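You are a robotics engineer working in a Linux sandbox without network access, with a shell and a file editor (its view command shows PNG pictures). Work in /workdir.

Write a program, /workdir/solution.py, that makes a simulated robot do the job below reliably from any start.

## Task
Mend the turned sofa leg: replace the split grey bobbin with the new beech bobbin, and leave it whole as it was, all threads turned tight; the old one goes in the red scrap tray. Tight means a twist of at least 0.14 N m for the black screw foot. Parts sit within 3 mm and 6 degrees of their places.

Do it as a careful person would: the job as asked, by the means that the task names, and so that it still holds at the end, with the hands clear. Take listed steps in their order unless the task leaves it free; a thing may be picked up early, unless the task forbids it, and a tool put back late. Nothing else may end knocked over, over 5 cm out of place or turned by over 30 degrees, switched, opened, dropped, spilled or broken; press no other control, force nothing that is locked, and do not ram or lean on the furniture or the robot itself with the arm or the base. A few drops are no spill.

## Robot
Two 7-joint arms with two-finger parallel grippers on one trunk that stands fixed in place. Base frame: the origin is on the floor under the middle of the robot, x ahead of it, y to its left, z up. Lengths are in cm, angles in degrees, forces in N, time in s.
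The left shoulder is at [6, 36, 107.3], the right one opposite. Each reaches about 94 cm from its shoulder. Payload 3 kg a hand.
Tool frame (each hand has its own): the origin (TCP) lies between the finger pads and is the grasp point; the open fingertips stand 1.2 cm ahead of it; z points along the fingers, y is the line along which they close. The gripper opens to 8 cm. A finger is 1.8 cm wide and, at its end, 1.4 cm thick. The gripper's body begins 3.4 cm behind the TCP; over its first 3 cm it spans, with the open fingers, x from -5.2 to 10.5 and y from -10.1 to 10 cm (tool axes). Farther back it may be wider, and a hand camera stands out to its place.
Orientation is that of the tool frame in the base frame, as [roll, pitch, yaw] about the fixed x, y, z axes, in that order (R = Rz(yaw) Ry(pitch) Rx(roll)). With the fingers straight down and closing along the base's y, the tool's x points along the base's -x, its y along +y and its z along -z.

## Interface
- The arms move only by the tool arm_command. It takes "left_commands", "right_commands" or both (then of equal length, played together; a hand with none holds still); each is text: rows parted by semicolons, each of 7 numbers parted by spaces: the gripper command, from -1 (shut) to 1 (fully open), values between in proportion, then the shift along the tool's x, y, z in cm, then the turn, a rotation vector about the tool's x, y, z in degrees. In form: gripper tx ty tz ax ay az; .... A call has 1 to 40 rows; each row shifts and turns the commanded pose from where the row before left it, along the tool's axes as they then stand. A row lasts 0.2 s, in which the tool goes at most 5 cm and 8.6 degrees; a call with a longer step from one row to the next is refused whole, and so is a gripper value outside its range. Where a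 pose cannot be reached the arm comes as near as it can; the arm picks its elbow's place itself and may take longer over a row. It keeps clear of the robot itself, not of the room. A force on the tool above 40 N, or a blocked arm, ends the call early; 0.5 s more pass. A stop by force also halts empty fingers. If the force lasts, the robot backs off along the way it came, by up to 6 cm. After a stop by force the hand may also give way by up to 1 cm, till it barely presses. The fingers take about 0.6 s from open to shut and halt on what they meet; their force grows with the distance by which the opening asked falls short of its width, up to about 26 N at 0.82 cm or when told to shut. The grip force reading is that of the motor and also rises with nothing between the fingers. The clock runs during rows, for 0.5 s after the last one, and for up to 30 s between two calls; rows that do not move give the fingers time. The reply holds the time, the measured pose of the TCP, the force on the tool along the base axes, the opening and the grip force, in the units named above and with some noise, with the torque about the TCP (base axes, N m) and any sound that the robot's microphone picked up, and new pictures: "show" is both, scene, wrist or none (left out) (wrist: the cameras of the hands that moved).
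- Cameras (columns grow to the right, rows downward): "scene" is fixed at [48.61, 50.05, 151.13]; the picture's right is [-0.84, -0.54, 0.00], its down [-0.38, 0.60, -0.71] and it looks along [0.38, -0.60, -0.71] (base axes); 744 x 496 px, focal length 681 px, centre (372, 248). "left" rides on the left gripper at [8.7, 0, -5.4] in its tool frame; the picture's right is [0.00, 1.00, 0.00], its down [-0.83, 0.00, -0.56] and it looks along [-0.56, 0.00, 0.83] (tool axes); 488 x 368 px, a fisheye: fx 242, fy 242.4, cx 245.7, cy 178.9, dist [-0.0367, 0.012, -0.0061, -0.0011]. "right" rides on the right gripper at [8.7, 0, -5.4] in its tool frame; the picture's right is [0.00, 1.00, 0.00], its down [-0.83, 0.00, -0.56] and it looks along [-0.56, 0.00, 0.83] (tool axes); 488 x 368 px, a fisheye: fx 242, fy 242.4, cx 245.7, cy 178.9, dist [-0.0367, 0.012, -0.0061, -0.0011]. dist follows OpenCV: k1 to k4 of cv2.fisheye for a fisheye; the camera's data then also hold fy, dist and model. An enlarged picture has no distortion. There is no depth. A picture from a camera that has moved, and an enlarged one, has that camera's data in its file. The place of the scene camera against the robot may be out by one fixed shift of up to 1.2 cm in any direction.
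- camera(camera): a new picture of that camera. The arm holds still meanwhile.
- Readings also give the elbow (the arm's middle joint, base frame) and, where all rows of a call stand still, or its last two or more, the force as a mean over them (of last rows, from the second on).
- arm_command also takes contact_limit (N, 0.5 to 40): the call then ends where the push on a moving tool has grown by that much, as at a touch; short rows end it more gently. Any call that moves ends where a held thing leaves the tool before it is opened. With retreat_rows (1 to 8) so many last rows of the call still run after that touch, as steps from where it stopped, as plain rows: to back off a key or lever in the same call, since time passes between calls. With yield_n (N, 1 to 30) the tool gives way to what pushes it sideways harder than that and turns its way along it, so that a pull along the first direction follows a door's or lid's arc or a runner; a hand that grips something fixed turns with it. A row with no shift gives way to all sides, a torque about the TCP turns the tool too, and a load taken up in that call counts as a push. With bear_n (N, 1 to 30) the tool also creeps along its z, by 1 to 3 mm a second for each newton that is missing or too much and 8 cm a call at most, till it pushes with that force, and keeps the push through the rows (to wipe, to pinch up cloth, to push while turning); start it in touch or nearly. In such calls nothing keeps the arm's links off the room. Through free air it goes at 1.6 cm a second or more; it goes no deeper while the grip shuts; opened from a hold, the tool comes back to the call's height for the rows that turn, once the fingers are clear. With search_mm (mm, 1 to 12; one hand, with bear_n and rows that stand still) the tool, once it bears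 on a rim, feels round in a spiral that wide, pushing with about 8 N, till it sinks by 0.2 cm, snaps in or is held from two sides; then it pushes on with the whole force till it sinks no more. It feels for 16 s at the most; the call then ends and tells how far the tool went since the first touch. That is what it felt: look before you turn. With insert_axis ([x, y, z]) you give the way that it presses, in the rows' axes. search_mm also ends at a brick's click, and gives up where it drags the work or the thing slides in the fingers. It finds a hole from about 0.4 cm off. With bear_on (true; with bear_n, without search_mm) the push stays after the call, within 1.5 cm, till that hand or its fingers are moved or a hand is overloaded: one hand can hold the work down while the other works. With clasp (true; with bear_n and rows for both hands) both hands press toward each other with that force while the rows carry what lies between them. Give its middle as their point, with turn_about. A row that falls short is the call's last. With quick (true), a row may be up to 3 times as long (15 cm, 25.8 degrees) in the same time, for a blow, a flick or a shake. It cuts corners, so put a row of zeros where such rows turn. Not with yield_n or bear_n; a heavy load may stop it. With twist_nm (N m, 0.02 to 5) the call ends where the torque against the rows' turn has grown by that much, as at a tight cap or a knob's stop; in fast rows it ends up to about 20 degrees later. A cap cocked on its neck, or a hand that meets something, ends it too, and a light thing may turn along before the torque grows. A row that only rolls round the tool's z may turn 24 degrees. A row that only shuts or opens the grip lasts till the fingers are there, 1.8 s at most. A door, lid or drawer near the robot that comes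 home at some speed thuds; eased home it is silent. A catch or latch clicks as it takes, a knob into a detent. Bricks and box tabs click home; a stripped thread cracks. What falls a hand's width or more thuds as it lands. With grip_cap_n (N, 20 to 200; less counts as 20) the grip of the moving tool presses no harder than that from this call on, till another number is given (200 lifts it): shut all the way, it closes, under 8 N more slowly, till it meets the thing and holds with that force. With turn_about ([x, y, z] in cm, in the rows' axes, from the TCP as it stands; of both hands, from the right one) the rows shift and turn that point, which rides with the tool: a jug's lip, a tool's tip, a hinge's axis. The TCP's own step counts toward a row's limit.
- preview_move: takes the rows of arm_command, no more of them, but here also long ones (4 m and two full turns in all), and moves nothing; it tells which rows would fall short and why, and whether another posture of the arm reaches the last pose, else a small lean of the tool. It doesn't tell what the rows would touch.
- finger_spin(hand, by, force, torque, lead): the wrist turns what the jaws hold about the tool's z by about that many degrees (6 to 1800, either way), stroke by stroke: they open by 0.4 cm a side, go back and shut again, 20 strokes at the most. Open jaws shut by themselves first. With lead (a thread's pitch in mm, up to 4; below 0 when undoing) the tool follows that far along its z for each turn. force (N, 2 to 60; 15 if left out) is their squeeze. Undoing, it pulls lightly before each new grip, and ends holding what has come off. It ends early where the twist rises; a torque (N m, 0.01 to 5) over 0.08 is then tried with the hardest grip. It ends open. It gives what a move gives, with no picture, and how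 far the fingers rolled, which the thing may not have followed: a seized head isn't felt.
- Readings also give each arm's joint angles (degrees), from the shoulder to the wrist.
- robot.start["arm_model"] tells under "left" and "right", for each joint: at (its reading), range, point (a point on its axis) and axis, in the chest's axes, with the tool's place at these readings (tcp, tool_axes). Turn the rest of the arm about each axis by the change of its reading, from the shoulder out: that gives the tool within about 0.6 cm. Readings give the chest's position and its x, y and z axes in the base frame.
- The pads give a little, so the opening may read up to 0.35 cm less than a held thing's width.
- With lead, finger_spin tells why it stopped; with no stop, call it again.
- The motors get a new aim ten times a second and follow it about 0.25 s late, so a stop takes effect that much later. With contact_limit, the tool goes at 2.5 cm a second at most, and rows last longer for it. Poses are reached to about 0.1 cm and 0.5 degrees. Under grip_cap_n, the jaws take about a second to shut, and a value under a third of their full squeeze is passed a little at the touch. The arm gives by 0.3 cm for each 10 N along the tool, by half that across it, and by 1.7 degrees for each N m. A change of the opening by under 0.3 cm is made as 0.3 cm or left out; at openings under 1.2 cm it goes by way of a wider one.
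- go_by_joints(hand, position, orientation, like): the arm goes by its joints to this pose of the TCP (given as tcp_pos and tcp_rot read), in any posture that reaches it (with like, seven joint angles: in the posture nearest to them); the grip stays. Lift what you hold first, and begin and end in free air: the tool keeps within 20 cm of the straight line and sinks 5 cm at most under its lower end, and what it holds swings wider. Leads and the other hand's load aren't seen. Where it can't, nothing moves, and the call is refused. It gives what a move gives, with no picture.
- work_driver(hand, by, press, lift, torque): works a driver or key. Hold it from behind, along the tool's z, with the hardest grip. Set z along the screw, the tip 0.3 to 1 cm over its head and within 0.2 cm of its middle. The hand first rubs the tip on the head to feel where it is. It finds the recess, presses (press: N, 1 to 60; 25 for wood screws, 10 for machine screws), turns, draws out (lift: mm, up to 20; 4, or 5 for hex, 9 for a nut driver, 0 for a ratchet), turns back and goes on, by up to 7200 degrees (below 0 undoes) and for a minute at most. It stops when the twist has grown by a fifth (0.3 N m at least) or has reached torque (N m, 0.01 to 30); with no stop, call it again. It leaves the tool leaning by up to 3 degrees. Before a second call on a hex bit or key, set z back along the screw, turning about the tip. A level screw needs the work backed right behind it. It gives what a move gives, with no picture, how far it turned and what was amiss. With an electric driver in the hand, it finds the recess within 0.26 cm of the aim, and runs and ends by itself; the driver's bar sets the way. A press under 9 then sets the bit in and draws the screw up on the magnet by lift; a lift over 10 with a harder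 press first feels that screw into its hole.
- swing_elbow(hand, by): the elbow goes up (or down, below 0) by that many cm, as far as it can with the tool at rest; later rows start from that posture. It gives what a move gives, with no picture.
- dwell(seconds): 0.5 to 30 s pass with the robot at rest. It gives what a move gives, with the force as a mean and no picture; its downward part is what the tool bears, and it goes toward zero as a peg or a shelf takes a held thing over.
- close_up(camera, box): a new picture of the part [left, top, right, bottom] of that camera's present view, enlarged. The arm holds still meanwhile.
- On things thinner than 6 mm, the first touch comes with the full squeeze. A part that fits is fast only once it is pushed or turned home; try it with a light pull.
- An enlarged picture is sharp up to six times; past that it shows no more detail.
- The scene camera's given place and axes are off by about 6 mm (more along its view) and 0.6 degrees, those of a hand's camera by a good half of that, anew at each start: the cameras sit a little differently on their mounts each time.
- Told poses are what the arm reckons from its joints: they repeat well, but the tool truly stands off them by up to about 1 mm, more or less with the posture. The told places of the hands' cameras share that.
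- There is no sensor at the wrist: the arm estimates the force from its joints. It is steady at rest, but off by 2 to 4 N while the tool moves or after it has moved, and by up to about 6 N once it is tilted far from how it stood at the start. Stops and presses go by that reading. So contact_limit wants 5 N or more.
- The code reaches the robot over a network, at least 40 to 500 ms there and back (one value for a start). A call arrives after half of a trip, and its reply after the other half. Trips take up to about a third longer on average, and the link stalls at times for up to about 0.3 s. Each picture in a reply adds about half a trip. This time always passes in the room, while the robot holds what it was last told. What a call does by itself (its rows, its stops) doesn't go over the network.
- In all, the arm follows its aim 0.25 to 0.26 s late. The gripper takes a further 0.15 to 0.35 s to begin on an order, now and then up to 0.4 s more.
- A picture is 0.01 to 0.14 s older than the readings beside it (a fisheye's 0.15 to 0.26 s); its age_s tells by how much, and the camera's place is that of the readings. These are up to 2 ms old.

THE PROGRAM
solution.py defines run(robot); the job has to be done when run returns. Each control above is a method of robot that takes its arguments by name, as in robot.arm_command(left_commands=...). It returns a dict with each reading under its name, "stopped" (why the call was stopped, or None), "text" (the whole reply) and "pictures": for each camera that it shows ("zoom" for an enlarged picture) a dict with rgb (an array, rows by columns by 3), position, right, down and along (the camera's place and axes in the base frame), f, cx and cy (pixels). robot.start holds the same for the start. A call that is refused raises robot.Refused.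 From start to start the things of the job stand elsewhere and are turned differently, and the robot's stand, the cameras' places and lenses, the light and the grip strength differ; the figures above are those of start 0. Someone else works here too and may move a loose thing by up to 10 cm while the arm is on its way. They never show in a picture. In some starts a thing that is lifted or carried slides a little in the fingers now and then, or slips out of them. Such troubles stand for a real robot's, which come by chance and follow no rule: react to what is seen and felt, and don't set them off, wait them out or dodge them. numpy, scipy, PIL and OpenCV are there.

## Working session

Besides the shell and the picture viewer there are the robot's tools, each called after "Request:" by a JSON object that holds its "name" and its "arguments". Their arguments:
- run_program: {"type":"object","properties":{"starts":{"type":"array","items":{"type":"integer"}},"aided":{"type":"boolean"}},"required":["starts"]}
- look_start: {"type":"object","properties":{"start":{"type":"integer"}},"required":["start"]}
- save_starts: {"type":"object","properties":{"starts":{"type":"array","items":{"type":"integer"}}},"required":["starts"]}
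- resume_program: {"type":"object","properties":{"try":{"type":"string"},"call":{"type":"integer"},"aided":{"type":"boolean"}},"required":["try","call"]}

Start 0 reads:
clock: 0.0
left_tcp_pos: [50.65, 23.82, 105.89]
left_tcp_rot: [-180.0, 0.2, -180.0]
left_wrist_force: [0.0, 0.0, 0.0]
left_moment: [0.0, 0.0, 0.0]
left_grip_width: 7.99
left_gripper_force: 0.2
left_joint angles: [7.1, -13.9, 7.9, 135.8, 2.2, 57.8, 13.6]
left_elbow: [6.2, 34.81, 139.9]
right_tcp_pos: [50.47, -28.27, 113.2]
right_tcp_rot: [-180.0, 0.0, 180.0]
right_wrist_force: [0.0, 0.0, 0.0]
right_moment: [0.0, 0.0, 0.0]
right_grip_width: 7.99
right_gripper_force: 0.0
right_joint angles: [4.7, -19.1, 4.6, 129.9, 1.6, 69.2, 8.5]
right_elbow: [3.4, -35.51, 139.89]
chest position: [-0.01, -0.01, 107.3]
chest axes: [[1.0, 0.0, 0.0], [0.0, 1.0, 0.0], [0.0, 0.0, 1.0]]
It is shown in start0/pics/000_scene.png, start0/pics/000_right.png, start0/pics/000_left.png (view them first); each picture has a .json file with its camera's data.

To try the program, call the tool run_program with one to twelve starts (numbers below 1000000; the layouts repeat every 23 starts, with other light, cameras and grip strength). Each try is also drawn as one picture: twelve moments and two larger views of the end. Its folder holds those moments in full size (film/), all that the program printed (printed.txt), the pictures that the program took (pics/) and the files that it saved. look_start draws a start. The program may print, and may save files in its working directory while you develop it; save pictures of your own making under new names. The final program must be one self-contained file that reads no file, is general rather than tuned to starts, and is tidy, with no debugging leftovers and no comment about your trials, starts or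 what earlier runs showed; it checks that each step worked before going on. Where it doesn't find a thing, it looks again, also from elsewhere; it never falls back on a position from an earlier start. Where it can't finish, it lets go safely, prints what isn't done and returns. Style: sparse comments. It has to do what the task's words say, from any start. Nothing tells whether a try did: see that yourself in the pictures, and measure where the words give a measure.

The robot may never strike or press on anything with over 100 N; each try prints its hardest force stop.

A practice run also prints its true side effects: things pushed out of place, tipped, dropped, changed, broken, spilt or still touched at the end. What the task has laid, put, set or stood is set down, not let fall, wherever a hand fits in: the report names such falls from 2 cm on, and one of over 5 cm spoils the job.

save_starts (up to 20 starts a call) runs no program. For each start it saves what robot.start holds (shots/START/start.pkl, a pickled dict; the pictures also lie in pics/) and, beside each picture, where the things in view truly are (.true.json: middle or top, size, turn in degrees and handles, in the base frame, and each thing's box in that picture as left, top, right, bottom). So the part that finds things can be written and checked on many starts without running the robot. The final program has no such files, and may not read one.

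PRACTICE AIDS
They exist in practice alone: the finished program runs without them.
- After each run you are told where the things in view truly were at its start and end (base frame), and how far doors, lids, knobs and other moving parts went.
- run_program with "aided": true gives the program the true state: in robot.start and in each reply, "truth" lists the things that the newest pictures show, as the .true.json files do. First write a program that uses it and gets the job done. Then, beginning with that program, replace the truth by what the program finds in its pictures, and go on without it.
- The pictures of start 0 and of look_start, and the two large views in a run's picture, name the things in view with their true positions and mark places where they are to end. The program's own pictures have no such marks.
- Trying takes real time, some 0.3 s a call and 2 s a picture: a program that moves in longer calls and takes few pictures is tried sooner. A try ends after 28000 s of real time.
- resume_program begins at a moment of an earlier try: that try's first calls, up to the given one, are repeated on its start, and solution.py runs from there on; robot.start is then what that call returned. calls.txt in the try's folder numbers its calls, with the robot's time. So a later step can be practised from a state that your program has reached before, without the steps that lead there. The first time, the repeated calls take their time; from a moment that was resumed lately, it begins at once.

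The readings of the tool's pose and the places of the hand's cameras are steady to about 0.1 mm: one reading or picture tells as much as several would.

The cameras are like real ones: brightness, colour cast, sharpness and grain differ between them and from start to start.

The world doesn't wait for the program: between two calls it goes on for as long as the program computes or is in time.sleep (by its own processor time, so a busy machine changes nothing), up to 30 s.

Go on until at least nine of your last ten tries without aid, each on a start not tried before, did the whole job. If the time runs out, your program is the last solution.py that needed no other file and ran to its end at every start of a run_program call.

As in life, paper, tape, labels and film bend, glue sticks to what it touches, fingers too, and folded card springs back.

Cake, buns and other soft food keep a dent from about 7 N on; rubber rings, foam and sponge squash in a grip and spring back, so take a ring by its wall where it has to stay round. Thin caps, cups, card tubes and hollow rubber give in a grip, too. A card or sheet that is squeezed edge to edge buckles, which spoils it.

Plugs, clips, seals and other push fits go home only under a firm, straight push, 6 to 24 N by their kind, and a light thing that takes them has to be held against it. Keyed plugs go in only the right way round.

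```bash
cd /workdir; ls -laR . | head -50; cat start0/pics/*.json; nproc; free -g; python3 -V
```

```text
.:
total 16
drwxr-xr-x  4 agent agent 4096 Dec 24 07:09 .
drwxr-xr-x 22 root  root  4096 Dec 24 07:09 ..
drwxr-xr-x  2 agent agent 4096 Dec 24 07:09 pics
drwxr-xr-x  3 agent agent 4096 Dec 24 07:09 start0

./pics:
total 8
drwxr-xr-x 2 agent agent 4096 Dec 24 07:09 .
drwxr-xr-x 4 agent agent 4096 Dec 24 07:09 ..

./start0:
total 12
drwxr-xr-x 3 agent agent 4096 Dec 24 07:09 .
drwxr-xr-x 4 agent agent 4096 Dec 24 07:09 ..
drwxr-xr-x 2 agent agent 4096 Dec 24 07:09 pics

./start0/pics:
total 1076
drwxr-xr-x 2 agent agent   4096 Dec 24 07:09 .
drwxr-xr-x 3 agent agent   4096 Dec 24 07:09 ..
-rw-r--r-- 1 agent agent    270 Jan  1  1970 000_left.json
-rw-r--r-- 1 agent agent 242154 Jan  1  1970 000_left.png
-rw-r--r-- 1 agent agent    272 Jan  1  1970 000_right.json
-rw-r--r-- 1 agent agent 254768 Jan  1  1970 000_right.png
-rw-r--r-- 1 agent agent    195 Jan  1  1970 000_scene.json
-rw-r--r-- 1 agent agent 574547 Jan  1  1970 000_scene.png
{"position": [41.95, 23.8, 111.14], "right": [0.0013, 1.0, 0.0001], "down": [0.8253, -0.0012, 0.5646], "along": [0.5646, -0.0007, -0.8253], "f": 242.0, "cx": 245.7, "cy": 178.9, "fy": 242.4, "dist": [-0.0367, 0.012, -0.0061, -0.0011], "model": "fisheye", "age_s": 0.187}{"position": [41.87, -28.26, 118.64], "right": [0.0013, 1.0, 0.0001], "down": [0.8269, -0.0012, 0.5624], "along": [0.5624, -0.0006, -0.8269], "f": 242.0, "cx": 245.7, "cy": 178.9, "fy": 242.4, "dist": [-0.0367, 0.012, -0.0061, -0.0011], "model": "fisheye", "age_s": 0.185}{"position": [48.61, 50.05, 151.13], "right": [-0.8431, -0.5377, 0.0], "down": [-0.3805, 0.5966, -0.7066], "along": [0.38, -0.5958, -0.7076], "f": 681.4, "cx": 372.0, "cy": 248.0, "age_s": 0.051}2
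               total        used        free      shared  buff/cache   available
Mem:               3           0           3           0           0           3
Swap:              0           0           0
Python 3.13.15
```

View /workdir/start0/pics/000_scene.png

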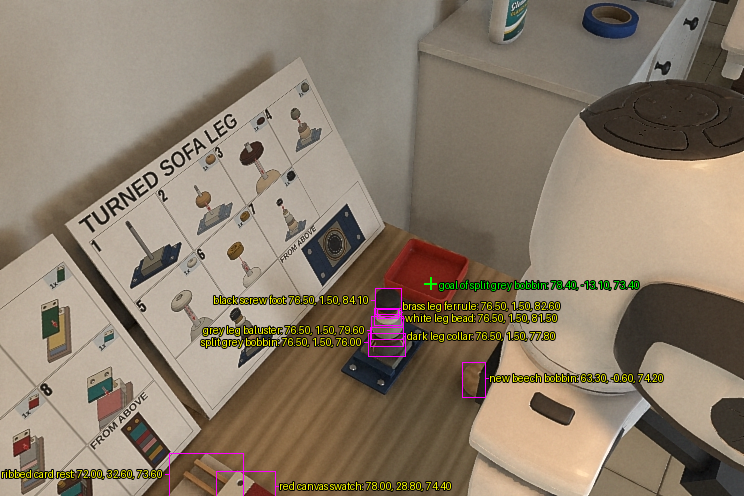

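View /workdir/start0/pics/000_right.png

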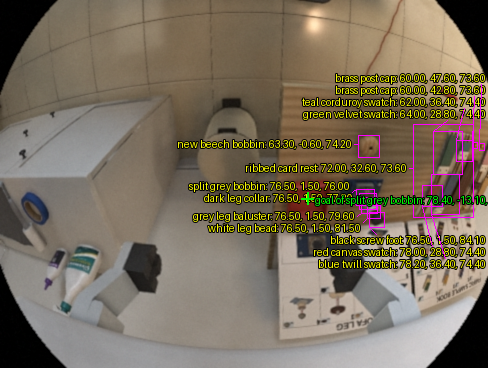

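View /workdir/start0/pics/000_left.png

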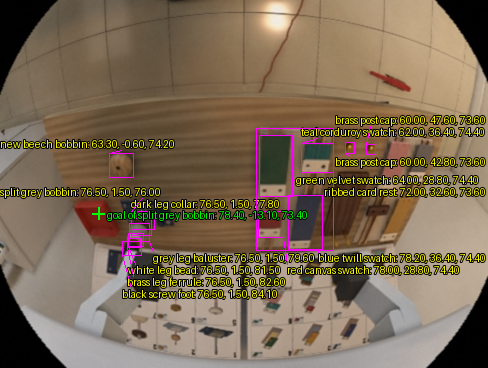

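Request:
{"name": "save_starts", "arguments": {"starts": [0,1,2,3,4,5,6,7,8,9,10,11]}}

```text
shots/0: start.pkl, pics/000_scene.true.json, pics/000_right.true.json, pics/000_left.true.json
shots/1: start.pkl, pics/000_scene.true.json, pics/000_right.true.json, pics/000_left.true.json
shots/2: start.pkl, pics/000_scene.true.json, pics/000_right.true.json, pics/000_left.true.json
shots/3: start.pkl, pics/000_scene.true.json, pics/000_right.true.json, pics/000_left.true.json
shots/4: start.pkl, pics/000_scene.true.json, pics/000_right.true.json, pics/000_left.true.json
shots/5: start.pkl, pics/000_scene.true.json, pics/000_right.true.json, pics/000_left.true.json
shots/6: start.pkl, pics/000_scene.true.json, pics/000_right.true.json, pics/000_left.true.json
shots/7: start.pkl, pics/000_scene.true.json, pics/000_right.true.json, pics/000_left.true.json
shots/8: start.pkl, pics/000_scene.true.json, pics/000_right.true.json, pics/000_left.true.json
shots/9: start.pkl, pics/000_scene.true.json, pics/000_right.true.json, pics/000_left.true.json
shots/10: start.pkl, pics/000_scene.true.json, pics/000_right.true.json, pics/000_left.true.json
shots/11: start.pkl, pics/000_scene.true.json, pics/000_right.true.json, pics/000_left.true.json
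```

Request:
{"name": "save_starts", "arguments": {"starts": [12,13,14,15,16,17,18,19,20,21,22]}}

```text
shots/12: start.pkl, pics/000_scene.true.json, pics/000_right.true.json, pics/000_left.true.json
shots/13: start.pkl, pics/000_scene.true.json, pics/000_right.true.json, pics/000_left.true.json
shots/14: start.pkl, pics/000_scene.true.json, pics/000_right.true.json, pics/000_left.true.json
shots/15: start.pkl, pics/000_scene.true.json, pics/000_right.true.json, pics/000_left.true.json
shots/16: start.pkl, pics/000_scene.true.json, pics/000_right.true.json, pics/000_left.true.json
shots/17: start.pkl, pics/000_scene.true.json, pics/000_right.true.json, pics/000_left.true.json
shots/18: start.pkl, pics/000_scene.true.json, pics/000_right.true.json, pics/000_left.true.json
shots/19: start.pkl, pics/000_scene.true.json, pics/000_right.true.json, pics/000_left.true.json
shots/20: start.pkl, pics/000_scene.true.json, pics/000_right.true.json, pics/000_left.true.json
shots/21: start.pkl, pics/000_scene.true.json, pics/000_right.true.json, pics/000_left.true.json
shots/22: start.pkl, pics/000_scene.true.json, pics/000_right.true.json, pics/000_left.true.json
```

```bash
cd /workdir; ls -R shots/0; cat shots/0/pics/000_scene.true.json; python3 -c "
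import pickle
d=pickle.load(open('shots/0/start.pkl','rb'))
for k,v in d.items():
    if k=='pictures':
        for c,p in v.items(): print(c,{a:(b if a!='rgb' else b.shape) for a,b in p.items()})
    else: print(k,repr(v))
"; pip list 2>/dev/null
```

```text
shots/0:
pics
start.pkl

shots/0/pics:
000_left.json
000_left.png
000_left.true.json
000_right.json
000_right.png
000_right.true.json
000_scene.json
000_scene.png
000_scene.true.json
{"time_s": 0.0, "things": [{"name": "new beech bobbin", "centre": [63.3, -0.6, 74.2], "size": [5.0, 4.8, 2.5], "yaw": -139.0, "tilt": 0, "foot_top_z": [73.0, 75.5], "box": [462, 362, 485, 397]}, {"name": "dark leg collar", "centre": [76.5, 1.5, 77.8], "size": [4.4, 4.2, 1.0], "yaw": -90.0, "tilt": 0, "foot_top_z": [77.3, 78.3], "box": [370, 327, 403, 346]}, {"name": "grey leg baluster", "centre": [76.5, 1.5, 79.6], "size": [4.2, 4.0, 2.6], "yaw": -90.0, "tilt": 0, "foot_top_z": [78.3, 80.9], "box": [371, 316, 403, 339]}, {"name": "white leg bead", "centre": [76.5, 1.5, 81.5], "size": [3.4, 3.2, 1.2], "yaw": -90.0, "tilt": 0, "foot_top_z": [80.9, 82.1], "box": [374, 308, 401, 325]}, {"name": "brass leg ferrule", "centre": [76.5, 1.5, 82.6], "size": [2.6, 2.5, 1.0], "yaw": -90.0, "tilt": 0, "foot_top_z": [82.1, 83.1], "box": [377, 309, 398, 318]}, {"name": "black screw foot", "centre": [76.5, 1.5, 84.1], "size": [3.2, 3.2, 1.8], "yaw": -90.0, "tilt": 0, "foot_top_z": [83.2, 85.0], "box": [375, 288, 401, 314]}, {"name": "split grey bobbin", "centre": [76.5, 1.5, 76.0], "size": [5.0, 4.8, 2.5], "yaw": -90.0, "tilt": 0, "foot_top_z": [74.8, 77.3], "box": [368, 333, 405, 356]}, {"name": "scrap tray", "top": [78.4, -13.1, 73.4], "size": [9.4, 9.4], "yaw": -85.0}, {"name": "green velvet swatch", "centre": [64.0, 28.8, 74.4], "size": [5.0, 12.6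, 0.4], "yaw": -90.0, "tilt": 0, "foot_top_z": [74.2, 74.6]}, {"name": "teal corduroy swatch", "centre": [62.0, 36.4, 74.4], "size": [5.0, 5.8, 0.4], "yaw": -90.0, "tilt": 0, "foot_top_z": [74.2, 74.6]}, {"name": "brass post cap", "centre": [60.0, 42.8, 73.6], "size": [1.5, 1.5, 1.3], "yaw": -90.0, "tilt": 0, "foot_top_z": [73.0, 74.3]}, {"name": "ribbed card rest", "centre": [72.0, 32.6, 73.6], "size": [12.8, 30.0, 1.2], "yaw": -90.0, "tilt": 0, "foot_top_z": [73.0, 74.2], "box": [169, 453, 243, 496]}, {"name": "brass post cap", "centre": [60.0, 47.6, 73.6], "size": [1.5, 1.5, 1.3], "yaw": -90.0, "tilt": 0, "foot_top_z": [73.0, 74.3]}, {"name": "red canvas swatch", "centre": [78.0, 28.8, 74.4], "size": [5.0, 7.5, 0.4], "yaw": -90.0, "tilt": 0, "foot_top_z": [74.2, 74.6], "box": [216, 471, 275, 496]}, {"name": "blue twill swatch", "centre": [78.2, 36.4, 74.4], "size": [5.0, 16.0, 0.4], "yaw": -90.0, "tilt": 0, "foot_top_z": [74.2, 74.6]}]}stopped None
text 'clock: 0.0\nleft_tcp_pos: [50.65, 23.82, 105.89]\nleft_tcp_rot: [-180.0, 0.2, -180.0]\nleft_wrist_force: [0.0, 0.0, 0.0]\nleft_moment: [0.0, 0.0, 0.0]\nleft_grip_width: 7.99\nleft_gripper_force: 0.2\nleft_joint angles: [7.1, -13.9, 7.9, 135.8, 2.2, 57.8, 13.6]\nleft_elbow: [6.2, 34.81, 139.9]\nright_tcp_pos: [50.47, -28.27, 113.2]\nright_tcp_rot: [-180.0, 0.0, 180.0]\nright_wrist_force: [0.0, 0.0, 0.0]\nright_moment: [0.0, 0.0, 0.0]\nright_grip_width: 7.99\nright_gripper_force: 0.0\nright_joint angles: [4.7, -19.1, 4.6, 129.9, 1.6, 69.2, 8.5]\nright_elbow: [3.4, -35.51, 139.89]\nchest position: [-0.01, -0.01, 107.3]\nchest axes: [[1.0, 0.0, 0.0], [0.0, 1.0, 0.0], [0.0, 0.0, 1.0]]'
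clock 0.0
left_tcp_pos [50.65, 23.82, 105.89]
left_tcp_rot [-180.0, 0.2, -180.0]
left_wrist_force [0.0, 0.0, 0.0]
left_moment [0.0, 0.0, 0.0]
left_grip_width 7.99
left_gripper_force 0.2
left_joint angles [7.1, -13.9, 7.9, 135.8, 2.2, 57.8, 13.6]
left_elbow [6.2, 34.81, 139.9]
right_tcp_pos [50.47, -28.27, 113.2]
right_tcp_rot [-180.0, 0.0, 180.0]
right_wrist_force [0.0, 0.0, 0.0]
right_moment [0.0, 0.0, 0.0]
right_grip_width 7.99
right_gripper_force 0.0
right_joint angles [4.7, -19.1, 4.6, 129.9, 1.6, 69.2, 8.5]
right_elbow [3.4, -35.51, 139.89]
chest position [-0.01, -0.01, 107.3]
chest axes [[1.0, 0.0, 0.0], [0.0, 1.0, 0.0], [0.0, 0.0, 1.0]]
scene {'position': array([ 48.61,  50.05, 151.13]), 'right': array([-0.8431, -0.5377,  0.    ]), 'down': array([-0.3805,  0.5966, -0.7066]), 'along': array([ 0.38  , -0.5958, -0.7076]), 'f': 681.4, 'cx': 372.0, 'cy': 248.0, 'age_s': 0.051, 'rgb': (496, 744, 3)}
right {'position': array([ 41.87, -28.26, 118.64]), 'right': array([1.3e-03, 1.0e+00, 1.0e-04]), 'down': array([ 0.8269, -0.0012,  0.5624]), 'along': array([ 5.624e-01, -6.000e-04, -8.269e-01]), 'f': 242.0, 'cx': 245.7, 'cy': 178.9, 'fy': 242.4, 'dist': array([-0.0367,  0.012 , -0.0061, -0.0011]), 'model': 'fisheye', 'age_s': 0.185, 'rgb': (368, 488, 3)}
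left {'position': array([ 41.95,  23.8 , 111.14]), 'right': array([1.3e-03, 1.0e+00, 1.0e-04]), 'down': array([ 0.8253, -0.0012,  0.5646]), 'along': array([ 5.646e-01, -7.000e-04, -8.253e-01]), 'f': 242.0, 'cx': 245.7, 'cy': 178.9, 'fy': 242.4, 'dist': array([-0.0367,  0.012 , -0.0061, -0.0011]), 'model': 'fisheye', 'age_s': 0.187, 'rgb': (368, 488, 3)}
arm_model {'left': {'at': [7.08, -13.88, 7.86, 135.81, 2.17, 57.81, 13.58], 'range': [[-164.0, 164.0], [-99.0, 99.0], [-164.0, 164.0], [6.0, 174.0], [-164.0, 164.0], [-33.0, 179.0], [-209.0, 119.0]], 'point': [[6.0, 36.0, 0.0], [6.0, 36.0, 0.0], [-1.52, 36.93, 30.68], [6.21, 34.84, 32.64], [42.04, 25.88, 19.26], [42.04, 25.88, 19.26], [50.62, 23.82, 8.58]], 'axis': [[0.0, 0.0, -1.0], [0.1233, 0.9924, 0.0], [0.2381, -0.0296, -0.9708], [0.254, 0.9667, 0.0328], [-0.8242, 0.1985, 0.5304], [0.2346, 0.9721, 0.0007], [-0.0028, -0.0001, 1.0]], 'slides': [False, False, False, False, False, False, False], 'tcp': [50.65, 23.82, -1.42], 'tool_axes': [[-1.0, -0.0002, -0.0028], [-0.0002, 1.0, 0.0001], [0.0028, 0.0001, -1.0]]}, 'right': {'at': [4.71, -19.09, 4.63, 129.88, 1.62, 69.15, 8.49], 'range': [[-164.0, 164.0], [-99.0, 99.0], [-164.0, 164.0], [6.0, 174.0], [-164.0, 164.0], [-33.0, 179.0], [-209.0, 119.0]], 'point': [[6.0, -36.0, 0.0], [6.0, -36.0, 0.0], [-4.3, -36.85, 29.86], [3.39, -35.55, 32.55], [41.75, -29.57, 26.6], [41.75, -29.57, 26.6], [50.46, -28.27, 15.9]], 'axis': [[0.0, 0.0, 1.0], [-0.0821, 0.9966, 0.0], [-0.3259, -0.0269, 0.945], [-0.1578, 0.9871, -0.0264], [0.9243, 0.1383, -0.3558], [-0.148, 0.989, 0.0], [0.0002, 0.0, -1.0]], 'slides': [False, False, False, False, False, False, False], 'tcp': [50.46, -28.27, 5.9], 'tool_axes': [[-1.0, -0.0003, -0.0002], [-0.0003, 1.0, 0.0], [0.0002, 0.0, -1.0]]}}
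```

```bash
cd /workdir; cat > summ.py <<'E'
import pickle,json,numpy as np
from PIL import Image
for s in range(23):
    d=pickle.load(open(f'shots/{s}/start.pkl','rb'))
    T={}
    for c in ['scene','left','right']:
        for t in json.load(open(f'shots/{s}/pics/000_{c}.true.json'))['things']:
            T.setdefault(t['name'],t)
    print('---',s,d['left_tcp_pos'],d['left_tcp_rot'],d['right_tcp_pos'],d['right_tcp_rot'],d['chest position'],d['scene']['position'])
    for n,t in T.items():
        if any(k in n for k in ['bobbin','leg','foot','tray']):
            print('   ',n,t.get('centre',t.get('top')),t['size'],t['yaw'],t.get('foot_top_z'))
    print('    others:',[ (n,t.get('centre',t.get('top'))[:2]) for n,t in T.items() if not any(k in n for k in ['bobbin','leg','foot','tray'])])
E
python3 summ.py; python3 -c "
import numpy,scipy,cv2,PIL;print(numpy.__version__,scipy.__version__,cv2.__version__,PIL.__version__)"
```

```text
2.3.5 1.16.1 4.12.0 12.3.0Traceback (most recent call last):
  File "/workdir/summ.py", line 9, in <module>
    print('---',s,d['left_tcp_pos'],d['left_tcp_rot'],d['right_tcp_pos'],d['right_tcp_rot'],d['chest position'],d['scene']['position'])
                                                                                                                ~^^^^^^^^^
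KeyError: 'scene'
```

```bash
cd /workdir; mkdir -p my; cat > mont.py <<'E'
import pickle,sys,numpy as np
from PIL import Image,ImageDraw
def mont(ims,cols,out):
    w,h=ims[0].size
    rows=(len(ims)+cols-1)//cols
    M=Image.new('RGB',(w*cols,h*rows))
    for i,im in enumerate(ims): M.paste(im,((i%cols)*w,(i//cols)*h))
    M.save(out)
if __name__=='__main__':
    for k,rng in enumerate([range(0,6),range(6,12),range(12,18),range(18,23)]):
        ims=[]
        for s in rng:
            d=pickle.load(open(f'shots/{s}/start.pkl','rb'))
            im=Image.fromarray(d['scene']['rgb']); ImageDraw.Draw(im).text((5,5),str(s),fill=(255,0,0)); ims.append(im)
        mont(ims,2,f'my/scenes{k}.png')
E
python3 mont.py
```

```text
Traceback (most recent call last):
  File "/workdir/mont.py", line 14, in <module>
    im=Image.fromarray(d['scene']['rgb']); ImageDraw.Draw(im).text((5,5),str(s),fill=(255,0,0)); ims.append(im)
                       ~^^^^^^^^^
KeyError: 'scene'
```

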